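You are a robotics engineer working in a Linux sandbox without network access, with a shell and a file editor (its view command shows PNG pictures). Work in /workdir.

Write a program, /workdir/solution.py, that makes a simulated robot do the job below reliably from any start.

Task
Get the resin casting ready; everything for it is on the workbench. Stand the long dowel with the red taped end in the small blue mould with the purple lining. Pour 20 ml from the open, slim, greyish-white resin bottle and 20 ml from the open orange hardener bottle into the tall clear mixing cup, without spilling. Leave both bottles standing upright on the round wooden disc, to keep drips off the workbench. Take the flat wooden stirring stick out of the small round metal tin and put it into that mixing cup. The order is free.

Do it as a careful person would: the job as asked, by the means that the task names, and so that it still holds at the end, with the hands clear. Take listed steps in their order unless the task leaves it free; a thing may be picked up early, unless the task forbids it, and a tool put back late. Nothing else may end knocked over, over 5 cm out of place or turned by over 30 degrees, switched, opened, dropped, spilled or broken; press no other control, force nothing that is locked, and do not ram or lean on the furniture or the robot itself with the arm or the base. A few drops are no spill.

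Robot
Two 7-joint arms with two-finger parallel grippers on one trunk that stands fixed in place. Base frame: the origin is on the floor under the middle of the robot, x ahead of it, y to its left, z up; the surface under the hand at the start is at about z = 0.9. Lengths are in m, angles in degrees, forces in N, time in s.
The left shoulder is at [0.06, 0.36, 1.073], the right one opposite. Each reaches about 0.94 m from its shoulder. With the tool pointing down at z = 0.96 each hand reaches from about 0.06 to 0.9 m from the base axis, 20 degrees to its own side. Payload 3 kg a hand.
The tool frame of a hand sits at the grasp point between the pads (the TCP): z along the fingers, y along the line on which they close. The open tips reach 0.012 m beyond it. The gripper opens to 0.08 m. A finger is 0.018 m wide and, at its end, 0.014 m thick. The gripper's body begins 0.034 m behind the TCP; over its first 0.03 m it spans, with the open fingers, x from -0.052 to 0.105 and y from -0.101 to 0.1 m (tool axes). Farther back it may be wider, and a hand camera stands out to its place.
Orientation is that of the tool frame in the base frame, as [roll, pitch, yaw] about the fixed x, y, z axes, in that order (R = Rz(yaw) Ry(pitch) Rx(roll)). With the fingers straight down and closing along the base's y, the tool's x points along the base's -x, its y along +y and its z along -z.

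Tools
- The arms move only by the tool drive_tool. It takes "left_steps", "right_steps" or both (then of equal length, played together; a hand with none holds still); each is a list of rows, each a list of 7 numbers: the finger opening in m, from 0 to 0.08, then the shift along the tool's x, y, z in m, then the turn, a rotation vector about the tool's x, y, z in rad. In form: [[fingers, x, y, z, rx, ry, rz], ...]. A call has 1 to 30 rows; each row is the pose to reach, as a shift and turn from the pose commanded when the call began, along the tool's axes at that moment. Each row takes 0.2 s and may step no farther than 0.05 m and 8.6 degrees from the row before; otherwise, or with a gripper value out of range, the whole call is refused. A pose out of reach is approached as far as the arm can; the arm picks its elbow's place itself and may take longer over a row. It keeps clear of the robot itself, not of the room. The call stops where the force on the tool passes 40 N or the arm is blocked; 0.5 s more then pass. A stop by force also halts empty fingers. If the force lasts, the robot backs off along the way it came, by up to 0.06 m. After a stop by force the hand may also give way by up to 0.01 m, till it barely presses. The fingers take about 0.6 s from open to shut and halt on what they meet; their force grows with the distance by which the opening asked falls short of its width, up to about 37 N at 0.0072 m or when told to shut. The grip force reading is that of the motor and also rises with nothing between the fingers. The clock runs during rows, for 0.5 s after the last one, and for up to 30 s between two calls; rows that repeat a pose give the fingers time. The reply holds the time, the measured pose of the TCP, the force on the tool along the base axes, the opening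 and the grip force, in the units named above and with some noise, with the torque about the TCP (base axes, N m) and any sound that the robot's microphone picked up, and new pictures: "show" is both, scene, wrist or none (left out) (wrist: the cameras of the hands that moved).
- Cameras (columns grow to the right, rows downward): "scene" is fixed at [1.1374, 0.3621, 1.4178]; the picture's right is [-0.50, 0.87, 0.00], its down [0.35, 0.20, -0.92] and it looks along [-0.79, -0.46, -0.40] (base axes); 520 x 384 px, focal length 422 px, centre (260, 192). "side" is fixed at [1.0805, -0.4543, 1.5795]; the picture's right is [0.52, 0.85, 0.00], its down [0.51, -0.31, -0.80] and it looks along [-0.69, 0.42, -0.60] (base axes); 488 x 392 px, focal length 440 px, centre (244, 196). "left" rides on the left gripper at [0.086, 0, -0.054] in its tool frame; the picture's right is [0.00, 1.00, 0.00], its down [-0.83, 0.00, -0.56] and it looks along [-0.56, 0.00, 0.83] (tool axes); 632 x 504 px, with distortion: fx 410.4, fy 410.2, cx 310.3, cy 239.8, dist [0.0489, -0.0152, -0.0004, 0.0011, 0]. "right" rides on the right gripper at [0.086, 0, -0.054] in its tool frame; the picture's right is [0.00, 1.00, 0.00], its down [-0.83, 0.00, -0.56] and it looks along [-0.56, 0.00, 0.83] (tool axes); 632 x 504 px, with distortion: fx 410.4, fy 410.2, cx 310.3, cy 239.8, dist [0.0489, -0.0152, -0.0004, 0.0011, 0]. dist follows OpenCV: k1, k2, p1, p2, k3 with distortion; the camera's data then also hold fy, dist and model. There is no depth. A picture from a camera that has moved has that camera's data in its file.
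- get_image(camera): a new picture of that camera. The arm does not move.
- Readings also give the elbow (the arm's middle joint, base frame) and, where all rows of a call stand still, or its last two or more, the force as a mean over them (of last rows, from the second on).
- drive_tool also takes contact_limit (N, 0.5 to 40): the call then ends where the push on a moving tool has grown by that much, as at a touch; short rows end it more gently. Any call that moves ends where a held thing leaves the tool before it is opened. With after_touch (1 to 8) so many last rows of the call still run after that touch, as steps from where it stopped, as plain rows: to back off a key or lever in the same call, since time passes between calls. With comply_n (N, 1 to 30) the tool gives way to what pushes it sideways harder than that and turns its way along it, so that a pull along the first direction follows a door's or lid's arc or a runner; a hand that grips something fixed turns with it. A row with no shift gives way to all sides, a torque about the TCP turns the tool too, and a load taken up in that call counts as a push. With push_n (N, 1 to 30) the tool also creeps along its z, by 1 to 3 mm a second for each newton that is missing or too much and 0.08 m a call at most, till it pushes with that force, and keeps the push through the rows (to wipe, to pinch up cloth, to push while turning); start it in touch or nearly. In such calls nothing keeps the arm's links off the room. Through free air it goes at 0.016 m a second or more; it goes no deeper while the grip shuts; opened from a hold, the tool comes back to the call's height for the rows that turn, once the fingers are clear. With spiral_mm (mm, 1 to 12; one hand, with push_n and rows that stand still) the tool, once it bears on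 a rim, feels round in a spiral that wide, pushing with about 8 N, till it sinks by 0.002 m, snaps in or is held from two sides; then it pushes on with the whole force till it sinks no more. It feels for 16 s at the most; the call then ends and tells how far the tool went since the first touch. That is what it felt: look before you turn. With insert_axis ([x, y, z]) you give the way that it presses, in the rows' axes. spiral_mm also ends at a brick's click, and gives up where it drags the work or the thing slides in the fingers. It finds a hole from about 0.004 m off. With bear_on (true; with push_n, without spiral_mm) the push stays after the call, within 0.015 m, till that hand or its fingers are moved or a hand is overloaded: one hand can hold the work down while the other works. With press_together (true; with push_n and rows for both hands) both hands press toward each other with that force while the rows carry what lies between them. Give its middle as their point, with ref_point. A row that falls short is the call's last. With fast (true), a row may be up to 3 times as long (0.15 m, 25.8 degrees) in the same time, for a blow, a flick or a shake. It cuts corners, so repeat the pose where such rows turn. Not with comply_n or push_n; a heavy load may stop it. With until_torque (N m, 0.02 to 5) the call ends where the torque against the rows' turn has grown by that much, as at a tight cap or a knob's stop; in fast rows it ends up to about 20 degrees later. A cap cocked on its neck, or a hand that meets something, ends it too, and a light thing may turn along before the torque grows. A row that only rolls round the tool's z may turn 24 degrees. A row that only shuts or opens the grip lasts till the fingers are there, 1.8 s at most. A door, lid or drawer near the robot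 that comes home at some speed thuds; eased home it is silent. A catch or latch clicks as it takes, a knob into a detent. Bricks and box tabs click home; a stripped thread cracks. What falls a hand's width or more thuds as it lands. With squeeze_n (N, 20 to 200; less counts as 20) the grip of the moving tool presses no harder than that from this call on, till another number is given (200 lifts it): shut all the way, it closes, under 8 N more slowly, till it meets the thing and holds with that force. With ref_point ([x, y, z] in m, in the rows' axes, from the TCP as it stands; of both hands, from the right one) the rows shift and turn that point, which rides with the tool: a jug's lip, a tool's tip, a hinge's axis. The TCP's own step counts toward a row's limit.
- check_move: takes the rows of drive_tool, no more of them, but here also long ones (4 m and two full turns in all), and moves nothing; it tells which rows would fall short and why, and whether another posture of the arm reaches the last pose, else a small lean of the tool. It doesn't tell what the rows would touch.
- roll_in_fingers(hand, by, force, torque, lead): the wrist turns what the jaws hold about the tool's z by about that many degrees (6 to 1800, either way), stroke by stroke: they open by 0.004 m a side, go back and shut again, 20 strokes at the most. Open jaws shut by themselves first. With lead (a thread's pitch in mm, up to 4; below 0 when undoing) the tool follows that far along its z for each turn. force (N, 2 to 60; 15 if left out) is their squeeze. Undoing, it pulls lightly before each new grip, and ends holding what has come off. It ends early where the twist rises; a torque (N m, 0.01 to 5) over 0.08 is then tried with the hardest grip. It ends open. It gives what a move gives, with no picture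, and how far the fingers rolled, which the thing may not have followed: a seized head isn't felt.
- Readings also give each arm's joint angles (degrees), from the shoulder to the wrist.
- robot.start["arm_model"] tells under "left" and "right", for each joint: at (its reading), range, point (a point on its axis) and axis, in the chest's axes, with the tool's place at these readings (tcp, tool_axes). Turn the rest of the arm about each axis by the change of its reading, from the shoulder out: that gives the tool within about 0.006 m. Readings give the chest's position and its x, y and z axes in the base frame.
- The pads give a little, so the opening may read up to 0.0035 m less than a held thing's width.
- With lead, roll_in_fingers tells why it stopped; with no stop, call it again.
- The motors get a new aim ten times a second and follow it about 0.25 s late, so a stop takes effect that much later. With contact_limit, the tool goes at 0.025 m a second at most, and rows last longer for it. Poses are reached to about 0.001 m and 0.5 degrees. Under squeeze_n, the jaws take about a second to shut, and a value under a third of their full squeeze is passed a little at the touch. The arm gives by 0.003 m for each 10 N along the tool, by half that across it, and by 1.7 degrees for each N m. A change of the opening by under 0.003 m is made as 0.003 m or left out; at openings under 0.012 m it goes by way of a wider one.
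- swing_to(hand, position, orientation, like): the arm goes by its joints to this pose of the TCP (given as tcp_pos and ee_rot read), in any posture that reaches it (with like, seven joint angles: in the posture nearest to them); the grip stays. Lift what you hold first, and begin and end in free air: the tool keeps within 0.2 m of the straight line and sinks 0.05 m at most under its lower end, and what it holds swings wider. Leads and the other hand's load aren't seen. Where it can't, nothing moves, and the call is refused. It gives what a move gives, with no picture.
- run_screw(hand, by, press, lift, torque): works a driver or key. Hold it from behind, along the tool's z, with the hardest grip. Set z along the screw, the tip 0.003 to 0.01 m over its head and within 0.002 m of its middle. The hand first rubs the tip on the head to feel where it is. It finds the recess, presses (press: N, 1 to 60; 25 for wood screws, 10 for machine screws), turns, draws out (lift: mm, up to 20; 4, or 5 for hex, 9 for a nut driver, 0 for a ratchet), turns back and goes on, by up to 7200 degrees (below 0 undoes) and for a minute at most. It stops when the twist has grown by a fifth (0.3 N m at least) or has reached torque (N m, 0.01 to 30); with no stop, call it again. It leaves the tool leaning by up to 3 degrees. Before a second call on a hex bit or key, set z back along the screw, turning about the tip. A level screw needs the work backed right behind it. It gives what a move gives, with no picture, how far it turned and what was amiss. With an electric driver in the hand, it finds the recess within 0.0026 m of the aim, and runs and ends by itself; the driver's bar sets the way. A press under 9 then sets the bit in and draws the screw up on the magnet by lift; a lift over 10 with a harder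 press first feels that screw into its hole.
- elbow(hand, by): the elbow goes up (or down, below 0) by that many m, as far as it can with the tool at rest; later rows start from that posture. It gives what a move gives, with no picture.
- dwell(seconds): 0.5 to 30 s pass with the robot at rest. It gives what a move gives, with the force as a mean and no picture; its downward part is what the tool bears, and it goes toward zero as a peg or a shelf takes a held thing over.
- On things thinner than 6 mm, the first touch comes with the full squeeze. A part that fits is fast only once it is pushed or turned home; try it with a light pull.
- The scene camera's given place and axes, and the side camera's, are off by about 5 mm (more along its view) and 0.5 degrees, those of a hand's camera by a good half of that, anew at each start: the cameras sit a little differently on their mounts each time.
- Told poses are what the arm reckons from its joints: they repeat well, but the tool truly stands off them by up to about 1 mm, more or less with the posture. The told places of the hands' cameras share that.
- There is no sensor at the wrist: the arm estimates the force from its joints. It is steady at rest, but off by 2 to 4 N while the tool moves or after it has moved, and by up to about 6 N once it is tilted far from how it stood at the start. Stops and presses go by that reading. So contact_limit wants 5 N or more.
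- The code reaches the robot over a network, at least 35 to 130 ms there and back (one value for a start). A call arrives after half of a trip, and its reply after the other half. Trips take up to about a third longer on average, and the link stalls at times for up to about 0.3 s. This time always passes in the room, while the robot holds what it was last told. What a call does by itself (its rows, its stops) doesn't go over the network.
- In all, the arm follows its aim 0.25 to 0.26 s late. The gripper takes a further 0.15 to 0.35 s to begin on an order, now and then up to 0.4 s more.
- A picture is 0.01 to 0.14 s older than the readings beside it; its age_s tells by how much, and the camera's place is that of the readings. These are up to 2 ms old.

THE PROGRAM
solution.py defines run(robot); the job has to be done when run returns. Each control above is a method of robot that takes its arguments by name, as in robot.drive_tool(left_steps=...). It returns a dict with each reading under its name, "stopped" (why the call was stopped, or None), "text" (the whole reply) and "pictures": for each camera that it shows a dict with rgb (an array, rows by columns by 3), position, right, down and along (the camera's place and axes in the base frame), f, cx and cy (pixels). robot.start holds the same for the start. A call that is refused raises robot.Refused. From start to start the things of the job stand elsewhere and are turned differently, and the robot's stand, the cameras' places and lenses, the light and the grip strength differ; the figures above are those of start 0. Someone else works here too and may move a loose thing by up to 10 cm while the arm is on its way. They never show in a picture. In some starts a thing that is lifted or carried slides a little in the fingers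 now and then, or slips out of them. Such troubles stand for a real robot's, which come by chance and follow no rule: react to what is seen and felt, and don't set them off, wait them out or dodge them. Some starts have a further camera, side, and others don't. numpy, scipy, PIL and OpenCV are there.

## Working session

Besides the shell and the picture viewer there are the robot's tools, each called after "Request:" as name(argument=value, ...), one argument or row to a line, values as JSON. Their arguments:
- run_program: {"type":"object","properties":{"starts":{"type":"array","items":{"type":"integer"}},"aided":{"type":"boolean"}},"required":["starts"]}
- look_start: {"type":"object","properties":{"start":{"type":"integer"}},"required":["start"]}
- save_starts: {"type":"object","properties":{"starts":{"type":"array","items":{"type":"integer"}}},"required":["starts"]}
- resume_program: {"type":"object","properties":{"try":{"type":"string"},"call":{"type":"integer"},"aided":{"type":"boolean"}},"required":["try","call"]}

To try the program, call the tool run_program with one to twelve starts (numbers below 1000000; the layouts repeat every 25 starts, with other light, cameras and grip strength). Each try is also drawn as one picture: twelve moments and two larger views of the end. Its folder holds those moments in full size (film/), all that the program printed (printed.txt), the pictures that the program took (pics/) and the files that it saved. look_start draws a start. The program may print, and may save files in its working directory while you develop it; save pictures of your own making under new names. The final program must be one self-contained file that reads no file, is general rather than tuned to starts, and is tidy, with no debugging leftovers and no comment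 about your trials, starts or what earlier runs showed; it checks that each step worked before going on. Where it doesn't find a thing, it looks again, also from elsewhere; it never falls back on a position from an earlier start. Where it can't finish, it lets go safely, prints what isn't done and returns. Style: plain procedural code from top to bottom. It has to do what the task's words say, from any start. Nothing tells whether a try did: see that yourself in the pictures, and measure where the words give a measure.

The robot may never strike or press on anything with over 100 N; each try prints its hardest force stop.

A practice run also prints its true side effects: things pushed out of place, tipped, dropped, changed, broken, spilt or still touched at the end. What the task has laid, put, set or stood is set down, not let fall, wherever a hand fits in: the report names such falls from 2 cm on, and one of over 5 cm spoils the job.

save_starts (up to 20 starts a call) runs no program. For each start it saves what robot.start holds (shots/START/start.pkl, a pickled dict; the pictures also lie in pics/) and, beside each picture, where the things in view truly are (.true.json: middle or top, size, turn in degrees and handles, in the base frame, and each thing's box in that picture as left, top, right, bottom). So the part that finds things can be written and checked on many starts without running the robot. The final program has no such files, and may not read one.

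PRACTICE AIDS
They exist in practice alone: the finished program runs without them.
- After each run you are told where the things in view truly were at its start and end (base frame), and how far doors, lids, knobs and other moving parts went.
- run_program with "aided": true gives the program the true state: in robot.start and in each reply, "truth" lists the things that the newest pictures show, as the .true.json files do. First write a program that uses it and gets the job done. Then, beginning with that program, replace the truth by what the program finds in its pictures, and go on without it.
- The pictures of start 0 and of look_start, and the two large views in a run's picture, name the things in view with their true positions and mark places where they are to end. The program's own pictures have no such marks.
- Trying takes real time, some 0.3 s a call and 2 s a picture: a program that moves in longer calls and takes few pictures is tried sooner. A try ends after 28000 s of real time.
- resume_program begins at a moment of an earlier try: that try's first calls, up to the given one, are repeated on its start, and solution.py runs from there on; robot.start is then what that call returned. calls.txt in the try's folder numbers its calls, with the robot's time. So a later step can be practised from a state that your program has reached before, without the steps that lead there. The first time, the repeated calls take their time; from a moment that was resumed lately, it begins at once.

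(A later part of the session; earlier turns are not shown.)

```bash
cd /workdir; cat src/p3*.py src/p4*.py
```

```text
# ---------------------------------------------------------------- finding things

def ring_kernel(radius, step, width):
    """Weights along a ring, and the ring's outward direction along rows and columns."""
    n = int((radius + 3 * width) / step) + 1
    rows, cols = np.mgrid[-n:n + 1, -n:n + 1] * step
    r = np.hypot(rows, cols) + 1e-9
    weight = np.exp(-0.5 * ((r - radius) / width) ** 2)
    return [(weight * k / weight.sum()).astype(np.float32) for k in (1, rows / r, cols / r)]


def ring_mean(image, radius, step, width=None):
    return cv2.filter2D(image, -1, ring_kernel(radius, step, width or 0.7 * step)[0], borderType=cv2.BORDER_CONSTANT)


def ring_edge(image, seen, radius, step, contrast):
    """From -1 to 1: how much of a ring round each point is an edge with the higher values outside."""
    image = blur(image, 0.7)
    slopes = np.gradient(image)
    size = np.hypot(*slopes) + contrast
    kernels = ring_kernel(radius, step, 0.7 * step)[1:]
    return sum(cv2.filter2D(s * seen / size, -1, k, borderType=cv2.BORDER_CONSTANT) for s, k in zip(slopes, kernels))


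def cup_evidence(view, pixels, seen, step):
    """The cup's rim is a thin, bluish line."""
    blue = sample(-view['red'] - view['yellow'], pixels)
    line = np.tanh((blur(blue, 0.0007 / step) - blur(blue, 0.002 / step)) / 0.012) * seen
    inner, rim, outer = (ring_mean(line, CUP_RADIUS + d, step) for d in (-0.003, 0, 0.003))
    return rim - np.maximum(inner, outer)


def disc_evidence(view, pixels, seen, step):
    """The disc's top is lighter than its side and its shadow."""
    return -ring_edge(sample(view['light'], pixels), seen, DISC_RADIUS - 0.001, step, 0.02)


def tin_evidence(view, pixels, seen, step):
    """The tin's mouth is dark and colourless."""
    dark = sample(above(view['light'], -0.8, -1.2) * above(view['yellow'], -0.6, -0.45), pixels) * seen
    edge = ring_edge(sample(view['light'], pixels), seen, TIN_RADIUS - 0.001, step, 0.05)
    return np.maximum(edge, 0) * ring_mean(dark, 0.017, step, 0.004)


def mould_evidence(view, pixels, seen, step):
    """The mould's lining is a purple ring round a dark hole."""
    purple = sample(above(view['yellow'], -0.5, -0.7) * above(view['red'], -0.05, 0.1), pixels) * seen
    dark = sample(above(view['light'], -0.6, -1.1), pixels) * seen
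    ring = ring_mean(purple, 0.0205, step, 0.002) - ring_mean(purple, 0.028, step, 0.002)
    return ring * ring_mean(dark, 0.005, step, 0.003)


RINGS = {'cup': (cup_evidence, (CUP_RADIUS, CUP_HEIGHT), 0.001),
         'disc': (disc_evidence, (DISC_RADIUS, DISC_HEIGHT), 0.0015),
         'tin': (tin_evidence, (TIN_RADIUS, TIN_HEIGHT), 0.001),
         'mould': (mould_evidence, (MOULD_RADIUS, MOULD_TOP - 0.002), 0.001)}


def best_place(total, weight, grid, least):
    """The place with the best mean evidence, and that evidence; a place seen less than least times scores lower."""
    score = total / np.maximum(weight, least)
    place = grid[np.unravel_index(np.argmax(score), score.shape)]
    return at_height(place, BENCH).astype(float), float(score.max())


def find_ring(name, views, area, least):
    """The foot of a round thing, found by the ring that its top makes at its own height."""
    evidence, (radius, height), step = RINGS[name]
    grid = level_grid(np.add(area, np.array([-1, 1, -1, 1]) * radius), step, BENCH + height)
    total, weight = np.zeros((2,) + grid.shape[:2])
    for view in views:
        pixels = project(view, grid)
        seen = cv2.erode((sample(view['free'], pixels) > 0.99).astype(np.float32), np.ones((7, 7)))
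        if seen.any():
            box = ndimage.find_objects(seen.astype(int))[0]
            total[box] += evidence(view, pixels[box], seen[box], step)
            weight[box] += ring_mean(seen[box], radius, step)
    inner = (slice(int(radius / step), -int(radius / step)),) * 2
    return best_place(total[inner], weight[inner], grid[inner], least)


def bottle_cue(name, view):
    """From 0 to 1 for each pixel: how much it looks like the lower part of that bottle."""
    red, yellow = view['red'], view['yellow']
    if name == 'resin':
        return above(red, -0.11, -0.18) * above(red, -0.45, -0.35) * above(yellow, -0.12, -0.2) * above(yellow, -0.6, -0.45)
    return above(red, 0.1, 0.22) * above(red, 0.95, 0.75) * above(yellow, -0.15, 0.0)


def find_bottle(name, views, area, least, ground):
    """The foot of a slim upright column of the bottle's colour, with other colours beside and before it."""
    grid = level_grid(area, 0.003, ground)
    heights = (0.01, 0.03, 0.05, 0.07, 0.09) if name == 'resin' else (0.008, 0.018, 0.028)
    total, weight = np.zeros((2,) + grid.shape[:2])
    for view in views:
        cue = blur(bottle_cue(name, view), 1.0)
        front = unit((view['eye'] - grid) * [1, 1, 0] + 1e-6)
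        side = np.cross(front, UP)

        def shade(across, forward, levels):
            return np.mean([sample(cue, project(view, grid + across * side + forward * front + h * UP)) for h in levels], 0)

        seen = np.prod([sample(view['free'], project(view, grid + h * UP)) for h in (heights[0], heights[-1])], 0)
        inside = (shade(0.013, 0, heights) + shade(-0.013, 0, heights) + shade(0, 0.014, heights[:1])) / 3
        outside = (shade(0.028, 0, heights[::2]) + shade(-0.028, 0, heights[::2]) + shade(0, 0.03, [0])) / 3
        total += seen * (inside - 1.2 * outside)
        weight += seen
    foot, score = best_place(total, weight, grid, least)
    return fit_bottle(name, views, at_height(foot, ground)), score


def bottle_outline(foot, axis, eye, radius, heights):
    """Points on the outline of a bottle's body as seen from eye, and the outward direction at each.

    foot and axis may hold many poses. The points go up both sides, then along the front of the foot."""
    foot, axis = foot[..., None, :], axis[..., None, :]
    offset = eye - foot
    front = offset - (offset * axis).sum(-1, keepdims=True) * axis
    graze = np.arccos(np.minimum(radius / np.linalg.norm(front, axis=-1, keepdims=True), 1))
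    front = unit(front)
    side = np.cross(axis, front)
    share = np.r_[np.ones(len(heights)), -np.ones(len(heights)), np.linspace(-0.7, 0.7, 9)][:, None]
    level = np.r_[heights, heights, np.full(9, 0.0012)][:, None]
    on_foot = (np.abs(share) < 1)
    radial = np.cos(share * graze) * front + np.sin(share * graze) * side
    points = foot + level * axis + (radius - 0.0008 * on_foot) * radial
    out = unit(np.cross(np.where(on_foot, np.cross(axis, radial), axis), points - eye))
    return points, out * np.sign((out * (radial - on_foot * axis)).sum(-1, keepdims=True))


def outline_fit(name, view, foot, axis, width):
    """For each point of a bottle's outline: how clear its edge is in the picture, and whether it is in view."""
    if name == 'resin':
        image, radius, heights = -view['red'] - view['yellow'], BOTTLE[1, 0], np.linspace(0.006, 0.07, 12)
    else:
        image, radius, heights = view['red'] + 0.5 * view['yellow'], BOTTLE[1, 0] - 0.0005, np.linspace(0.005, 0.035, 12)
    points, out = bottle_outline(foot, axis, view['eye'], radius, heights)
    out = out * width * np.linalg.norm(points - view['eye'], axis=-1, keepdims=True) / view['K'][0, 0]
    inner, outer = project(view, points - out), project(view, points + out)
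    image = blur(image, 0.5 * width)
    seen = (sample(view['free'], inner) > 0.99) & (sample(view['free'], outer) > 0.99)
    return np.tanh((sample(image, inner) - sample(image, outer)) / 0.25) * seen, seen


def fit_bottle(name, views, foot):
    """Refine a standing bottle's place by its outline."""
    for reach, width in ((0.008, 3.0), (0.002, 1.5)):
        feet = level_grid(around(foot, reach), reach / 6, foot[2]).reshape(-1, 3)
        score = sum(outline_fit(name, view, feet, UP[None], width)[0].mean(-1) for view in views)
        foot = feet[np.argmax(score)].astype(float)
    return foot


def find(name, views, area, ground=BENCH):
    """The foot of one of the round things and how sure that is, from 0 to 1."""
    least = min(2.5, 0.8 * len(views))
    return find_ring(name, views, area, least) if name in RINGS else find_bottle(name, views, area, least, ground)


def strip(view, image, starts, ends, shares, offset):
    """The image along segments and to either side of them by offset, and which of these points are in view."""
    points = starts[:, None] + shares[:, None] * (ends - starts)[:, None]
    side = offset * unit(np.cross((ends - starts)[:, None], points - view['eye']))
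    pixels = [project(view, points + k * side) for k in (0, -1, 1)]
    return *(sample(image, p) for p in pixels), sample(view['free'], pixels[0]) > 0.99


def tape_cue(view):
    return above(view['red'], 0.3, 0.7) * above(view['yellow'], 0.0, -0.15)


def dowel_fit(views, tips, ends):
    """For segments from the taped tip to the bare end: how well the tape and the bare wood show along them."""
    taped = TAPE_LENGTH / DOWEL_LENGTH
    tape, tape_seen, wood, wood_seen = np.zeros((4, len(tips)))
    for view in views:
        red = tape_cue(view)
        mid, left, right, seen = strip(view, red, tips, ends, np.linspace(0.005, taped - 0.005, 10), 0.008)
        beyond = strip(view, red, tips, ends, np.array([-0.02, -0.01, taped + 0.01, taped + 0.02]), 0.008)[0]
        tape += ((mid - np.maximum(left, right) - 0.5 * beyond.mean(-1, keepdims=True)) * seen).mean(-1)
        tape_seen += seen.mean(-1)
        pale = blur(view['light'] - view['red'] - view['yellow'], 1.0)
        mid, left, right, seen = strip(view, pale, tips, ends, np.linspace(taped + 0.02, 0.99, 24), 0.005)
        wood += (np.tanh((mid - 0.5 * (left + right) - 0.5 * np.abs(left - right)) / 0.3) * seen).mean(-1)
        wood_seen += seen.mean(-1)
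    least = min(1.5, 0.8 * len(views))
    return tape / np.maximum(tape_seen, least), wood / np.maximum(wood_seen, least)


def find_dowel(views):
    """The taped tip and the bare end of the dowel where it lies, and how sure that is."""
    grid = level_grid(WORK_AREA, 0.002, BENCH + DOWEL_RADIUS)
    reds, seens = zip(*[(sample(tape_cue(v), p), sample(v['free'], p)) for v in views for p in [project(v, grid)]])
    labels, count = ndimage.label(np.sum(np.multiply(reds, seens), 0) > 0.3 * np.maximum(np.sum(seens, 0), 1))
    best = (None, None, 0.0)
    for label in range(1, count + 1):
        blob = grid[labels == label]
        if not 25 < len(blob) < 300:
            continue
        ways = np.array([heading(a) for a in np.arange(0, 360, 0.5)])
        tips = blob.mean(0) - 0.5 * TAPE_LENGTH * ways
        k = np.argmax(np.sum(dowel_fit(views, tips, tips + DOWEL_LENGTH * ways), 0))
        tip, way = tips[k], ways[k]
        for reach in (0.006, 0.002):
            ahead, near, far = variants([0] * 3, [reach] * 3, [9] * 3).T[..., None]
            side = np.cross(UP, way)
            tips, ways = tip + ahead * way + near * side, unit(DOWEL_LENGTH * way + (far - near) * side)
            tape, wood = dowel_fit(views, tips, tips + DOWEL_LENGTH * ways)
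            k = np.argmax(tape + wood)
            tip, way = tips[k], ways[k]
        if min(tape[k], wood[k]) > best[2]:
            best = (tip, tip + DOWEL_LENGTH * way, min(tape[k], wood[k]))
    return best


def stick_fit(views, feet, ways, facing):
    """For sticks with a flat face toward facing: how clear the edges are of the half that is away from the foot."""
    across = unit(np.cross(ways, facing))[:, None]
    line = feet[:, None] + np.linspace(0.06, STICK_LENGTH - 0.006, 10)[:, None] * ways[:, None]
    tip = (feet + STICK_LENGTH * ways)[:, None]
    edges = np.concatenate([line + 0.5 * STICK_WIDTH * across, line - 0.5 * STICK_WIDTH * across, tip, tip], 1)
    out = np.concatenate([across.repeat(10, 1), -across.repeat(10, 1), ways[:, None].repeat(2, 1)], 1)
    total, weight = np.zeros((2, len(feet)))
    for view in views:
        inner, outer = project(view, edges - 0.0015 * out), project(view, edges + 0.0015 * out)
        wood = above(sample(view['light'], inner), -1.1, -0.8) * above(sample(view['yellow'], inner), -0.3, -0.2)
        step = np.linalg.norm(sample(view['log'], inner) - sample(view['log'], outer), axis=-1)
        seen = (sample(view['free'], inner) > 0.99) & (sample(view['free'], outer) > 0.99)
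        total += (np.tanh(step / 0.25) * wood * seen).mean(-1)
        weight += seen.mean(-1)
    return total / np.maximum(weight, min(1.5, 0.8 * len(views)))


def find_stick(views, holder, radius, height):
    """The foot and direction of the stick that leans in a round holder, and how sure that is."""
    best = np.array([180.0, 0.0, 68.0])
    for spans, counts in (((180, 30, 18), (91, 7, 10)), ((4, 10, 4), (9, 9, 9))):
        tries = variants(best, spans, counts)
        on_rim, skew, slope = np.radians(np.minimum(tries, [720, 90, 89])).T
        rests = holder + np.stack([np.cos(on_rim), np.sin(on_rim), 0 * slope], -1) * (radius - 0.003) + height * UP
        ways = np.stack([np.cos(on_rim + skew) * np.cos(slope), np.sin(on_rim + skew) * np.cos(slope), np.sin(slope)], -1)
        feet = rests - ways * (height - 0.004) / ways[:, 2:]
        score = stick_fit(views, feet, ways, UP) * (apart(feet, holder) < radius)
        k = np.argmax(score)
        best = tries[k]
    return feet[k], ways[k], float(score[k])


def find_standing_dowel(views, mould):
    """The tip and the upper end of the dowel where it leans in the mould, and how sure that is."""
    best = np.array([180.0, 25.0, 0.0, 0.0])
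    for spans, counts in (((180, 24, 0, 0), (181, 25, 1, 1)), ((4, 4, 0.006, 0.006), (9, 9, 5, 5))):
        tries = variants(best, spans, counts)
        azimuth, lean = np.radians(tries[:, :2]).T
        ways = np.stack([np.cos(azimuth) * np.sin(lean), np.sin(azimuth) * np.sin(lean), np.cos(lean)], -1)
        tips = mould + np.c_[tries[:, 2:], np.full(len(tries), 0.033)] - 0.018 * ways
        score = dowel_fit(views, tips, tips + DOWEL_LENGTH * ways)[1]
        k = np.argmax(score)
        best = tries[k]
    return tips[k], tips[k] + DOWEL_LENGTH * ways[k], float(score[k])


def ground_cue(view):
    """The pixels that show the bench top or flat things of wood or blue paper on it."""
    red, yellow, light = view['red'], view['yellow'], view['light']
    wood = (np.abs(red - 0.01) < 0.14) & (np.abs(yellow - 0.06) < 0.24) & (light > -0.9)
    glare = (np.abs(red) < 0.12) & (yellow > -0.24) & (yellow < 0) & (light > 0.1)
    paper = (np.abs(red + 0.52) < 0.1) & (np.abs(yellow + 0.47) < 0.1) & (light > -0.4)
    return cv2.morphologyEx((wood | glare | paper).astype(np.float32), cv2.MORPH_OPEN, np.ones((7, 7)))


def find_clutter(views):
    """Points that fill what stands on the bench: a place is empty where some view looks through it onto the ground."""
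    floor = level_grid(WORK_AREA, CELL, BENCH)
    grounds = [ground_cue(view) * view['free'] for view in views]
    bare = np.sum([sample(ground, project(view, floor)) for view, ground in zip(views, grounds)], 0) > 1.5
    outline = cv2.convexHull(cv2.findNonZero(ndimage.binary_opening(bare, iterations=3).astype(np.uint8)))
    bench = cv2.erode(cv2.fillConvexPoly(np.zeros(bare.shape, np.float32), outline, 1), np.ones((3, 3)))
    points, rising = [], bench > 0
    for height in np.arange(0.02, 0.17, 0.01):
        grid = floor + height * UP
        empty, seen = np.zeros((2,) + bare.shape)
        for view, ground in zip(views, grounds):
            pixels = project(view, grid)
            behind = grid + (grid - view['eye']) * height / (view['eye'][2] - BENCH - height)
            cells = ((behind - floor[0, 0])[..., 1::-1] / CELL).astype(np.float32)
            empty += sample(ground, pixels)
            seen += sample(view['free'], pixels) * sample(bench, cells)
        filled = rising & (seen > 1.5) & (empty < 0.5)
        points.append(grid[filled])
        rising = ndimage.binary_dilation(filled, iterations=2)
    return np.vstack(points)

# ---------------------------------------------------------------- planning

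def box_shell(*spans):
    """Points on the faces of a box, given by its spans along x, y and z."""
    points = np.stack(np.meshgrid(*[np.linspace(a, b, int((b - a) / 0.014) + 2) for a, b in spans]), -1).reshape(-1, 3)
    return points[np.isclose(points[..., None], spans).any((1, 2))]


def column(foot, radius, height):
    """Points on the wall of an upright cylinder."""
    return np.vstack([circle(foot + h * UP, radius, int(700 * radius)) for h in np.arange(height, 0, -0.01)])


def without(points, foot, radius):
    return points[apart(points, foot) > radius]


def fingers(opening):
    """Points on the fingers, in the tool's axes."""
    return np.array([(x, sign * (opening / 2 + y), z) for x in (-0.009, 0.009) for sign in (-1, 1)
                     for z in np.linspace(-0.03, 0.012, 6) for y in (0, 0.017 - 0.25 * z)])


# The gripper's body, its plug, the camera with its stalk, and the wrist, in the tool's axes.
HAND = np.vstack([box_shell((-0.028, 0.028), (-0.101, 0.101), (-0.11, -0.035)),
                  box_shell((-0.055, -0.028), (-0.02, 0.02), (-0.085, -0.042)),
                  box_shell((0.072, 0.115), (-0.022, 0.022), (-0.095, -0.048)),
                  box_shell((0.028, 0.072), (-0.015, 0.015), (-0.11, -0.075)),
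                  circle([0, 0, -0.11], 0.088, 36), circle([0, 0, -0.15], 0.088, 36),
                  *[circle([0, 0, z], 0.05, 18) for z in np.arange(-0.29, -0.16, 0.03)]])
LINK_RADIUS = 0.055


def arm_model(start, hand):
    """An arm's joints as twists in the base frame, with its tool's pose at the joint angles 'at'."""
    told = start['arm_model'][hand]
    chest = frame(start['chest position'], np.array(start['chest axes']).T)
    points, axes = carried(chest, told['point']), unit(told['axis']) @ chest[:3, :3].T
    twists = np.zeros((7, 4, 4))
    twists[:, :3, :3], twists[:, :3, 3] = np.cross(np.eye(3), axes[:, None]), np.cross(points, axes)
    tool = chest @ frame(told['tcp'], Rotation.from_matrix(np.array(told['tool_axes']).T).as_matrix())
    return SimpleNamespace(at=np.radians(told['at']), limits=np.radians(told['range']).T, twists=twists, tool=tool,
                           points=np.c_[points, np.ones(7)], axes=np.c_[axes, np.zeros(7)])


def forward(arm, joints):
    """The tool's pose, and a point and the axis of each joint."""
    angle = (joints - arm.at)[:, None, None]
    links = np.eye(4) + np.sin(angle) * arm.twists + (1 - np.cos(angle)) * arm.twists @ arm.twists
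    for i in range(1, 7):
        links[i] = links[i - 1] @ links[i]
    return links[6] @ arm.tool, *(np.einsum('nij,nj->ni', links[:, :3], v) for v in (arm.points, arm.axes))


def inverse(arm, pose, joints):
    """Joint angles near the given ones that bring the tool to a pose, or None."""
    low, high = arm.limits
    for _ in range(40):
        tool, points, axes = forward(arm, joints)
        error = np.concatenate([pose[:3, 3] - tool[:3, 3], 0.3 * cv2.Rodrigues(pose[:3, :3] @ tool[:3, :3].T)[0][:, 0]])
        if np.abs(error).max() < 0.001:
            return joints
        jacobian = np.hstack([np.cross(axes, tool[:3, 3] - points), 0.3 * axes]).T
        freedom = np.clip(np.minimum(joints - low, high - joints) / 0.5, 0.02, 1)
        step = freedom * (jacobian.T @ np.linalg.solve((jacobian * freedom) @ jacobian.T + 1e-4 * np.eye(6), error))
        joints = np.clip(joints + step * min(1, 0.4 / np.abs(step).max()), low + 0.03, high - 0.03)
    return None


def postures(arm, pose):
    """Some sets of joint angles, all with the elbow raised, that bring the tool to a pose."""
    seeds = [np.radians([-0.8 * swivel, 0, swivel, 110, 0, 80, arm.limits[:, 6].mean() * 180 / np.pi + roll])
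             for swivel in (-45, 0, 45) for roll in (-70, 70)]
    found = []
    for joints in (inverse(arm, pose, seed) for seed in seeds):
        if joints is not None and all(np.abs(joints - other).max() > 0.3 for other in found):
            found.append(joints)
    return found


def forearm(arm, joints):
    """The centres of balls that fill an arm from its elbow to its wrist."""
    _, points, axes = forward(arm, joints)
    return [share * points[3] + (1 - share) * points[4] + across * axes[5]
            for share in (0, 0.2, 0.4, 0.7, 1) for across in (-0.075, 0, 0.075)]


def arm_surface(arm, joints):
    """Points on the outside of a whole arm."""
    tool, points, axes = forward(arm, joints)
    centres = [*forearm(arm, joints), *np.linspace(points[1] - 0.2 * UP, points[1], 5), *np.linspace(points[1], points[3], 7),
               points[1] - 0.075 * axes[1], points[1] + 0.075 * axes[1]]
    ball = LINK_RADIUS * unit(box_shell(*[(-0.025, 0.025)] * 3))
    return np.vstack([carried(tool, HAND), *[centre + ball for centre in centres]])


def hand_room(poses, obstacles, load):
    """The least distance of the hand and its load from the obstacles, and of the hand from the bench top."""
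    shape = np.vstack([HAND, load])
    points = np.array([carried(pose, shape) for pose in poses])
    distance = obstacles.query(points.reshape(-1, 3), distance_upper_bound=0.04)[0].min()
    return min(distance, points[:, :len(HAND), 2].min() - BENCH - 0.005, 0.04)


def rehearse(arm, joints, poses, obstacles):
    """How far, at the least, the joints stay from their limits and the links from the obstacles along these poses."""
    slack, centres = 180.0, []
    for pose in poses:
        joints = inverse(arm, pose, joints)
        if joints is None:
            return 0.0, 0.0
        unstretched = joints[3] - np.radians(30)
        slack = min(slack, np.degrees(min(unstretched, *(joints - arm.limits[0]), *(arm.limits[1] - joints))))
        centres.append(forearm(arm, joints))
    centres = np.vstack(centres)
    return slack, min(obstacles.query(centres, distance_upper_bound=0.1)[0].min(), centres[:, 2].min() - BENCH) - LINK_RADIUS


def ranked(arm, paths, obstacles, joints, load):
    """The paths that the arm can follow without touching anything, best first, as (merit, key, posture at the start).

    paths maps keys to lists of poses. Without joints, the arm may take any posture at a path's start."""
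    found = []
    for key, path in paths.items():
        poses = in_steps(path, 0.03, 12)
        room = hand_room(poses, obstacles, load)
        if room < 0.006:
            continue
        for start in postures(arm, path[0]) if joints is None else [joints]:
            slack, link_room = rehearse(arm, start, poses, obstacles)
            if slack > 5 and link_room > 0.006:
                found.append((1 / (20 / slack + 0.03 / min(room, link_room)), key, start))
    return sorted(found, key=lambda entry: -entry[0])
```

```bash
cd /workdir; cat src/p5*.py src/p8*.py dev/hooks.py dev/off.py dev/build.sh dev/log.sh
```

```text
# ---------------------------------------------------------------- moving and looking

class Trouble(Exception):
    """A step did not work out."""


def tool_pose(job, hand):
    return frame(job.now[hand + '_tcp_pos'], Rotation.from_euler('xyz', job.now[hand + '_ee_rot'], degrees=True).as_matrix())


def joint_angles(job, hand):
    return np.radians(job.now[hand + '_joint angles'])


def finger_gap(job, hand):
    return job.now[hand + '_gripper_width']


def play(job, hand, poses, **options):
    """Drive through poses, one for each row; tells why the arm stopped early, or None."""
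    for first in range(0, len(poses), 30):
        to_tool = np.linalg.inv(tool_pose(job, hand))
        steps = [to_tool @ pose for pose in poses[first:first + 30]]
        rows = [[job.opening[hand], *step[:3, 3].tolist(), *rotvec(step[:3, :3]).tolist()] for step in steps]
        job.now = job.robot.drive_tool(**{hand + '_steps': rows}, **options)
        if job.now['stopped']:
            return job.now['stopped']
        distance, angle = gap(tool_pose(job, hand), poses[first + len(rows) - 1])
        if distance > 0.006 or angle > 2.5:
            return f'it fell short by {distance:.3f} m and {angle:.0f} degrees'
    return None


def move(job, hand, *path, pace=0.04, swing=7, **options):
    """Go through the poses of a path in straight lines; pace and swing are the most that a row shifts and turns."""
    poses = in_steps([tool_pose(job, hand), *path], pace, swing)
    stopped = play(job, hand, poses + poses[-1:], **options)
    if stopped:
        raise Trouble(f'the {hand} arm stopped: {stopped}')


def set_fingers(job, hand, opening):
    job.opening[hand] = opening
    play(job, hand, [tool_pose(job, hand)] * 3)


def swing_to(job, hand, pose, joints):
    """Go by the joints to a pose high above the bench."""
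    job.now = job.robot.swing_to(hand=hand, position=pose[:3, 3].tolist(), like=np.degrees(joints).tolist(),
                                 orientation=Rotation.from_matrix(pose[:3, :3]).as_euler('xyz', degrees=True).tolist())
    if job.now['stopped']:
        raise Trouble(f"the {hand} arm stopped: {job.now['stopped']}")


def touch(job, hand, pose):
    """Creep toward a pose until the tool meets something; tells whether it did."""
    for _ in range(5):
        before = tool_pose(job, hand)
        stopped = play(job, hand, in_steps([before, pose], 0.0015, 1), contact_limit=6)
        #DEV
        note(job, 'touch', hand, bool(stopped), tool_pose(job, hand)[:3, 3].round(4), 'short', round(gap(tool_pose(job, hand), pose)[0], 4))
        #END
        if not stopped or gap(before, tool_pose(job, hand))[0] < 0.001:
            break
    return bool(stopped)


def side(hand):
    return 1 if hand == 'left' else -1


def other(hand):
    return 'right' if hand == 'left' else 'left'


def park(job, hand):
    """Bring an empty hand to its resting place, high up at its own side."""
    pose = frame([0.38, 0.55 * side(hand), 1.33], aim(0, 90))
    if gap(tool_pose(job, hand), pose)[0] > 0.01:
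        if tool_pose(job, hand)[2, 3] < SURVEY_HEIGHT - 0.02:
            play(job, hand, in_steps([tool_pose(job, hand), raised(tool_pose(job, hand), SURVEY_HEIGHT)], 0.04, 7))
        swing_to(job, hand, pose, np.radians([-15, -35, -15, 118, -10, 92, -28]))


def picture(job, hand):
    return job.robot.get_image(camera=hand)['pictures'][hand]


def look(job, hand):
    view = make_view(picture(job, hand), finger_gap(job, hand), job.mount[hand])
    tint(view, job.bench[hand])
    return view


def survey_half(job, hand, shift):
    """Picture a hand's half of the bench from all round; the first survey also calibrates its camera."""
    job.opening[hand] = 0.08
    views = []
    for x, y, azimuth, pitch in SURVEY:
        pose = frame(shift + [x, y * side(hand), SURVEY_HEIGHT], aim(azimuth * side(hand), pitch))
        move(job, hand, pose, pace=0.045, swing=8)
        views.append(make_view(picture(job, hand), 0.08, np.zeros(6)))
    park(job, hand)
    if hand not in job.mount:
        job.mount[hand] = calibrate(views)
    for view in views:
        view['eye'], view['axes'] = mounted(view, job.mount[hand])
    job.bench[hand] = bench_colour(views)
    for view in views:
        tint(view, job.bench[hand])
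    return views


def survey(job):
    """Picture the whole bench and map what stands on it; after each setback the viewpoints differ."""
    shift = 0.025 * heading(130 * job.setbacks) * (job.setbacks > 0)
    #DEV
    dev_tag(job, 'survey')
    #END
    for hand in HANDS:
        park(job, hand)
    job.views = [view for hand in HANDS for view in survey_half(job, hand, shift)]
    job.clutter = find_clutter(job.views)
    job.found = {}


def locate(job, name):
    """The foot of one of the round things in the latest survey."""
    if name not in job.found:
        for area in [around(job.seen[name], 0.03), WORK_AREA] if name in job.seen else [WORK_AREA]:
            foot, score = find(name, job.views, area)
            #DEV
            note(job, 'locate', name, foot.round(4), round(score, 2), dev_error(job, name, foot))
            #END
            if score > SURE[name] and (area == WORK_AREA or apart(foot, job.seen[name]) < 0.005):
                break
        else:
            raise Trouble(f'the {name} is not to be found')
        job.found[name] = job.seen[name] = foot
    return job.found[name]


def options(job, hand, paths, obstacles, free_start, load):
    """The paths that are clear of the obstacles and of the other arm, best first."""
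    others = arm_surface(job.arm[other(hand)], joint_angles(job, other(hand)))
    return ranked(job.arm[hand], paths, cKDTree(np.vstack([obstacles, others])),
                  None if free_start else joint_angles(job, hand), load)


def best_untried(job, found, what):
    """The key and the posture of the best of some options, those tried before counting less."""
    #DEV
    note(job, 'choose', what, len(found), [(round(float(m), 2), np.round(k, 3).tolist() if not isinstance(k, tuple) or not isinstance(k[0], str) else k) for m, k, q in found[:2]])
    #END
    if not found:
        raise Trouble(f'there is no clear way to {what}')
    _, key, joints = max(found, key=lambda option: option[0] / 3 ** job.tried[what, option[1]])
    job.tried[what, key] += 1
    return key, joints


def choose(job, hand, paths, obstacles, what, free_start=False, load=NOTHING):
    """The key of the best path and the posture at its start."""
    return best_untried(job, options(job, hand, paths, obstacles, free_start, load), what)


def watch(job, hand, name, place, facing=None):
    """Have a free hand find a thing near a place, looking along facing if that is given; returns it and the view."""
    paths = {}
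    for azimuth in range(0, 181, 15):
        way = heading(-azimuth * side(hand))
        for pitch in (65, 80) if facing is None or abs(way @ facing) > 0.6 else ():
            axes = aim(bearing(way), pitch)
            pose = frame(at_height(place - 0.33 * way, BENCH + 0.27) - axes @ CAMERA, axes)
            paths[azimuth, pitch] = [raised(pose, SURVEY_HEIGHT), pose]
    for _ in range(3):
        key, joints = choose(job, hand, paths, job.clutter, f'look at the {name}', free_start=True)
        paths = {near: path for near, path in paths.items() if near == key or abs(near[0] - key[0]) > 20}
        high, pose = paths.pop(key)
        job.opening[hand] = 0.08
        swing_to(job, hand, high, joints)
        move(job, hand, pose)
        view = look(job, hand)
        park(job, hand)
        foot, score = find(name, [view], around(place, 0.12))
        #DEV
        note(job, 'watch', name, foot.round(4), round(score, 2), dev_error(job, name, foot))
        #END
        if score > SURE[name]:
            return foot, view
    raise Trouble(f'the {name} is no longer near its place')


def put_back(job, hand, lift):
    """Set a held thing down where it was taken from; lift is the path on which it was raised."""
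    way = unit(lift[1][:3, 3] - lift[0][:3, 3])
    move(job, hand, *lift[:0:-1], shifted(lift[0], 0.025 * way), pace=0.02)
    touch(job, hand, shifted(lift[0], -0.003 * way))


def let_go(job):
    """Open the fingers a little and take both hands out of the way."""
    for hand in HANDS:
        set_fingers(job, hand, min(0.08, max(job.opening[hand], finger_gap(job, hand) + 0.02)))
    for hand in sorted(HANDS, key=lambda hand: -tool_pose(job, hand)[2, 3]):
        park(job, hand)

# ---------------------------------------------------------------- the job

# Each step as (what it is, the check that it is done, the doing).
STEPS = [('pouring 20 ml of resin and standing its bottle on the disc',
          lambda job: bottle_done(job, 'resin'), lambda job: do_bottle(job, 'resin')),
         ('pouring 20 ml of hardener and standing its bottle on the disc',
          lambda job: bottle_done(job, 'hardener'), lambda job: do_bottle(job, 'hardener')),
         ('putting the stirring stick into the mixing cup', stick_done, do_stick),
         ('standing the dowel in the mould', dowel_done, do_dowel)]
TRIES = 6


def is_done(job, check):
    try:
        return check(job)
    except Trouble:
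        return False


def work(job):
    """Survey the bench and take up the first step that isn't done, till none is left or none has a try left."""
    tries = Counter()
    while True:
        survey(job)
        job.undone = [step for step in STEPS if not is_done(job, step[1])]
        due = [step for step in job.undone if tries[step] < TRIES]
        if not due:
            return
        step = min(due, key=lambda step: tries[step] // 3)
        tries[step] += 1
        try:
            step[2](job)
        except (Trouble, job.robot.Refused) as trouble:
            print(f'Setback in {step[0]}: {trouble}')
            job.setbacks += 1
        let_go(job)


def run(robot):
    #DEV
    robot = Spy(robot)
    #END
    job = SimpleNamespace(robot=robot, now=robot.start, arm={hand: arm_model(robot.start, hand) for hand in HANDS},
                          opening={hand: 0.08 for hand in HANDS}, mount={}, bench={}, seen={}, tried=Counter(),
                          setbacks=0, goal={}, poured={}, released=set(), dowel=NOTHING, undone=STEPS)
    #DEV
    return dev_run(job)
    #END
    try:
        work(job)
    except (Trouble, robot.Refused) as trouble:
        print(f'Stopping: {trouble}')
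    for name, amount in job.poured.items():
        print(f'Poured {amount:.1f} ml of {name}.')
    for what, _, _ in job.undone:
        print(f'Not done: {what}.')

import pickle, time, traceback
np.set_printoptions(precision=4, suppress=True, linewidth=200)
NAMES = {'cup': 'mixing cup', 'disc': 'round table top', 'tin': 'stick tin', 'mould': 'silicone mould', 'resin': 'resin bottle',
         'hardener': 'hardener bottle', 'dowel': 'taped dowel', 'stick': 'stirring stick'}
SPY = []
class Spy:
    def __init__(self, robot):
        self.robot = robot; self.start = robot.start; self.Refused = robot.Refused; self.T = {}; self.log = []; self.n = 0; self.now = robot.start; self.tag = ''; self.grip = None
        SPY.append(self); self.f = open('dev.txt', 'w'); self.t0 = time.time()
        self.take('start', {}, robot.start)
    def take(self, name, kw, r):
        if 'clock' in r and 'left_tcp_pos' in r: self.now = r
        t = r.get('truth') or []
        if isinstance(t, dict): t = t['things']
        for o in t:
            old = self.T.get(o['name'])
            if old and 'centre' in o and name == 'get_image' and np.linalg.norm(np.subtract(old['centre'], o['centre'])) > 0.004 and not self.tag.startswith(tuple(k for k in ('resin', 'hardener', 'stick', 'dowel') if NAMES[k] == o['name'] and 'near' not in self.tag)):
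                note(None, 'TRUTH', o['name'], old['centre'], '->', o['centre'], 'tilt', o.get('tilt'), 'tag', self.tag)
            self.T[o['name']] = o
        self.log.append(dict(n=self.n, call=name, cam=kw.get('camera'), tag=self.tag, truth=t if name in ('get_image', 'start') else [], grip=self.grip,
                             now={k: v for k, v in self.now.items() if k.startswith(('left', 'right', 'clock'))}, text=r.get('text') if r.get('stopped') else None))
    def __getattr__(self, name):
        def call(**kw):
            self.n += 1
            r = getattr(self.robot, name)(**kw); self.take(name, kw, r)
            if r.get('stopped') and 'contact_limit' not in kw: note(None, 'STOPPED', r['stopped'][:150])
            for line in (r.get('text') or '').split('\n'):
                if 'sound' in line.lower() or 'heard' in line.lower(): note(None, 'SOUND', line[:150])
            return r
        return call
def note(job, *a):
    if SPY: s = SPY[-1]; print('[%d %.0fs]' % (s.n, s.now['clock']), *a, file=s.f, flush=True)
def dev_error(job, name, foot):
    o = job.robot.T.get(NAMES[name])
    return '' if o is None else ((foot - o['centre'])[:2] * 1000).round(1)
def dev_held(job, name, pose):
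    o = job.robot.T.get(NAMES[name])
    return '' if o is None else ((carried(np.linalg.inv(pose), o['centre']) - [0, 0, 0.06]) * 1000).round(1)
def dev_rod(job, name, pose):
    o = job.robot.T.get(NAMES[name])
    if o is None: return ''
    c = (carried(np.linalg.inv(pose), o['centre']) - [0, 0, o['size'][0] / 2]) * 1000
    return f"{c.round(1)} elev {np.degrees(np.arcsin(pose[2, 2])):.0f}/{o['tilt']} az {bearing(pose[:3, 2]):.0f}/{o['yaw']}"
def dev_truth(job, name): return {k: v for k, v in job.robot.T.get(NAMES[name], {}).items() if k in ('centre', 'tilt', 'yaw', 'foot_top_z')}
def dev_tag(job, tag): job.robot.tag = tag
_print = print
def dev_run(job):
    global print
    print = lambda *a, **k: (_print(*a, **k), 'file' in k or note(None, *a))
    try: work(job)
    except Exception: print(traceback.format_exc()[-700:])
    pickle.dump(dict(log=job.robot.log, mount=job.mount, bench=job.bench), open('log.pkl', 'wb'))
    print('clock', job.robot.now['clock'], 'calls', job.robot.n, 'real', round(time.time() - job.robot.t0), {k: round(float(v), 1) for k, v in job.poured.items()}, 'undone', [s[0][:25] for s in job.undone])
import json,glob,pickle,os,sys,time
for f in sorted(glob.glob('/workdir/src/p*.py')): exec(compile(open(f).read(),f,'exec'))
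np.set_printoptions(precision=4,suppress=True,linewidth=200)
def loadpic(f):
    p=json.load(open(f.replace('.png','.json')))
    for k in('position','right','down','along','dist'):
        if k in p: p[k]=np.array(p[k],float)
    p['rgb']=cv2.imread(f)[:,:,::-1].copy(); return p
def truth(s):
    T={}
    for f in glob.glob(f'/workdir/shots/{s%25}/pics/*.true.json'):
        for o in json.load(open(f))['things']: T[o['name']]=o
    return T
def start_of(s): return pickle.load(open(f'/workdir/shots/{s%25}/start.pkl','rb'))
def sno(run): return int(run.split('start')[-1])
def save(im,f='/tmp/t.png'):
    im=np.clip(im,0,255).astype(np.uint8); cv2.imwrite(f,im[:,:,::-1] if im.ndim==3 else im)
def tile(ims,n):
    ims=list(ims)
    while len(ims)%n: ims.append(ims[0]*0)
    return np.vstack([np.hstack(ims[i:i+n]) for i in range(0,len(ims),n)])
NAMES={'cup':'mixing cup','disc':'round table top','tin':'stick tin','mould':'silicone mould','resin':'resin bottle','hardener':'hardener bottle'}
OLD=['/workdir/runs/007_start3']+[f'/workdir/runs/008_start{s}' for s in(1,4,5,6,8,9,10,11,13,14)]
def first_survey(run,hand,n=8):
    fs=sorted(f for f in glob.glob(run+f'/pics/*_{hand}.png') if '000_' not in f)[:n]
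    V=[make_view(loadpic(f),0.08,np.zeros(6)) for f in fs]
    c='/workdir/dev/cache_'+os.path.basename(run)+hand+'.pkl'
    if os.path.exists(c): M=pickle.load(open(c,'rb'))
    else: M=calibrate(V); pickle.dump(M,open(c,'wb'))
    for v in V: v['eye'],v['axes']=mounted(v,M)
    B=bench_colour(V)
    for v in V: tint(v,B)
    return V,M,B
def load_run(run):
    run='/workdir/runs/'+run if not run.startswith('/') else run
    D=pickle.load(open(run+'/log.pkl','rb')); D['run']=run
    D['pics']=[e for e in D['log'] if e['call']=='get_image']
    for e,f in zip(D['pics'],[f for f in sorted(glob.glob(run+'/pics/*.png')) if '/000_' not in f]): e['file']=f
    return D
def entry_tool(e,h): return frame(e['now'][h+'_tcp_pos'],Rotation.from_euler('xyz',e['now'][h+'_ee_rot'],degrees=True).as_matrix())
def entry_view(D,e):
    h=e['cam']; f=e['file']
    v=make_view(loadpic(f),e['now'][h+'_gripper_width'],D['mount'][h]); tint(v,D['bench'][h]); return v
def entry_truth(e,name):
    o=[o for o in e['truth'] if o['name']==NAMES.get(name,name)]; return o[0] if o else None
NAMES.update(dowel='taped dowel',stick='stirring stick')
def note(job,*a): pass
#!/bin/bash
# usage: build.sh final | build.sh dev [extra files]
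cd /workdir
if [ "$1" = final ]; then cat src/p*.py | sed '/^ *#DEV/,/^ *#END/d' > solution.py
else shift; cat src/p*.py dev/hooks.py "$@" > solution.py; fi
python3 -c "import ast;ast.parse(open('solution.py').read())" && wc -l solution.py
#!/bin/bash
# usage: log.sh run [from-call] [n lines]
grep -v -E 'TRUTH (paint|measuring|bottle cap)' /workdir/runs/$1/dev.txt | awk -v f=${2:-0} '{n=substr($1,2)+0} n>=f' | grep -v -E "${SKIP:-^$}" | head -${3:-80} | cut -c1-${W:-170}
```

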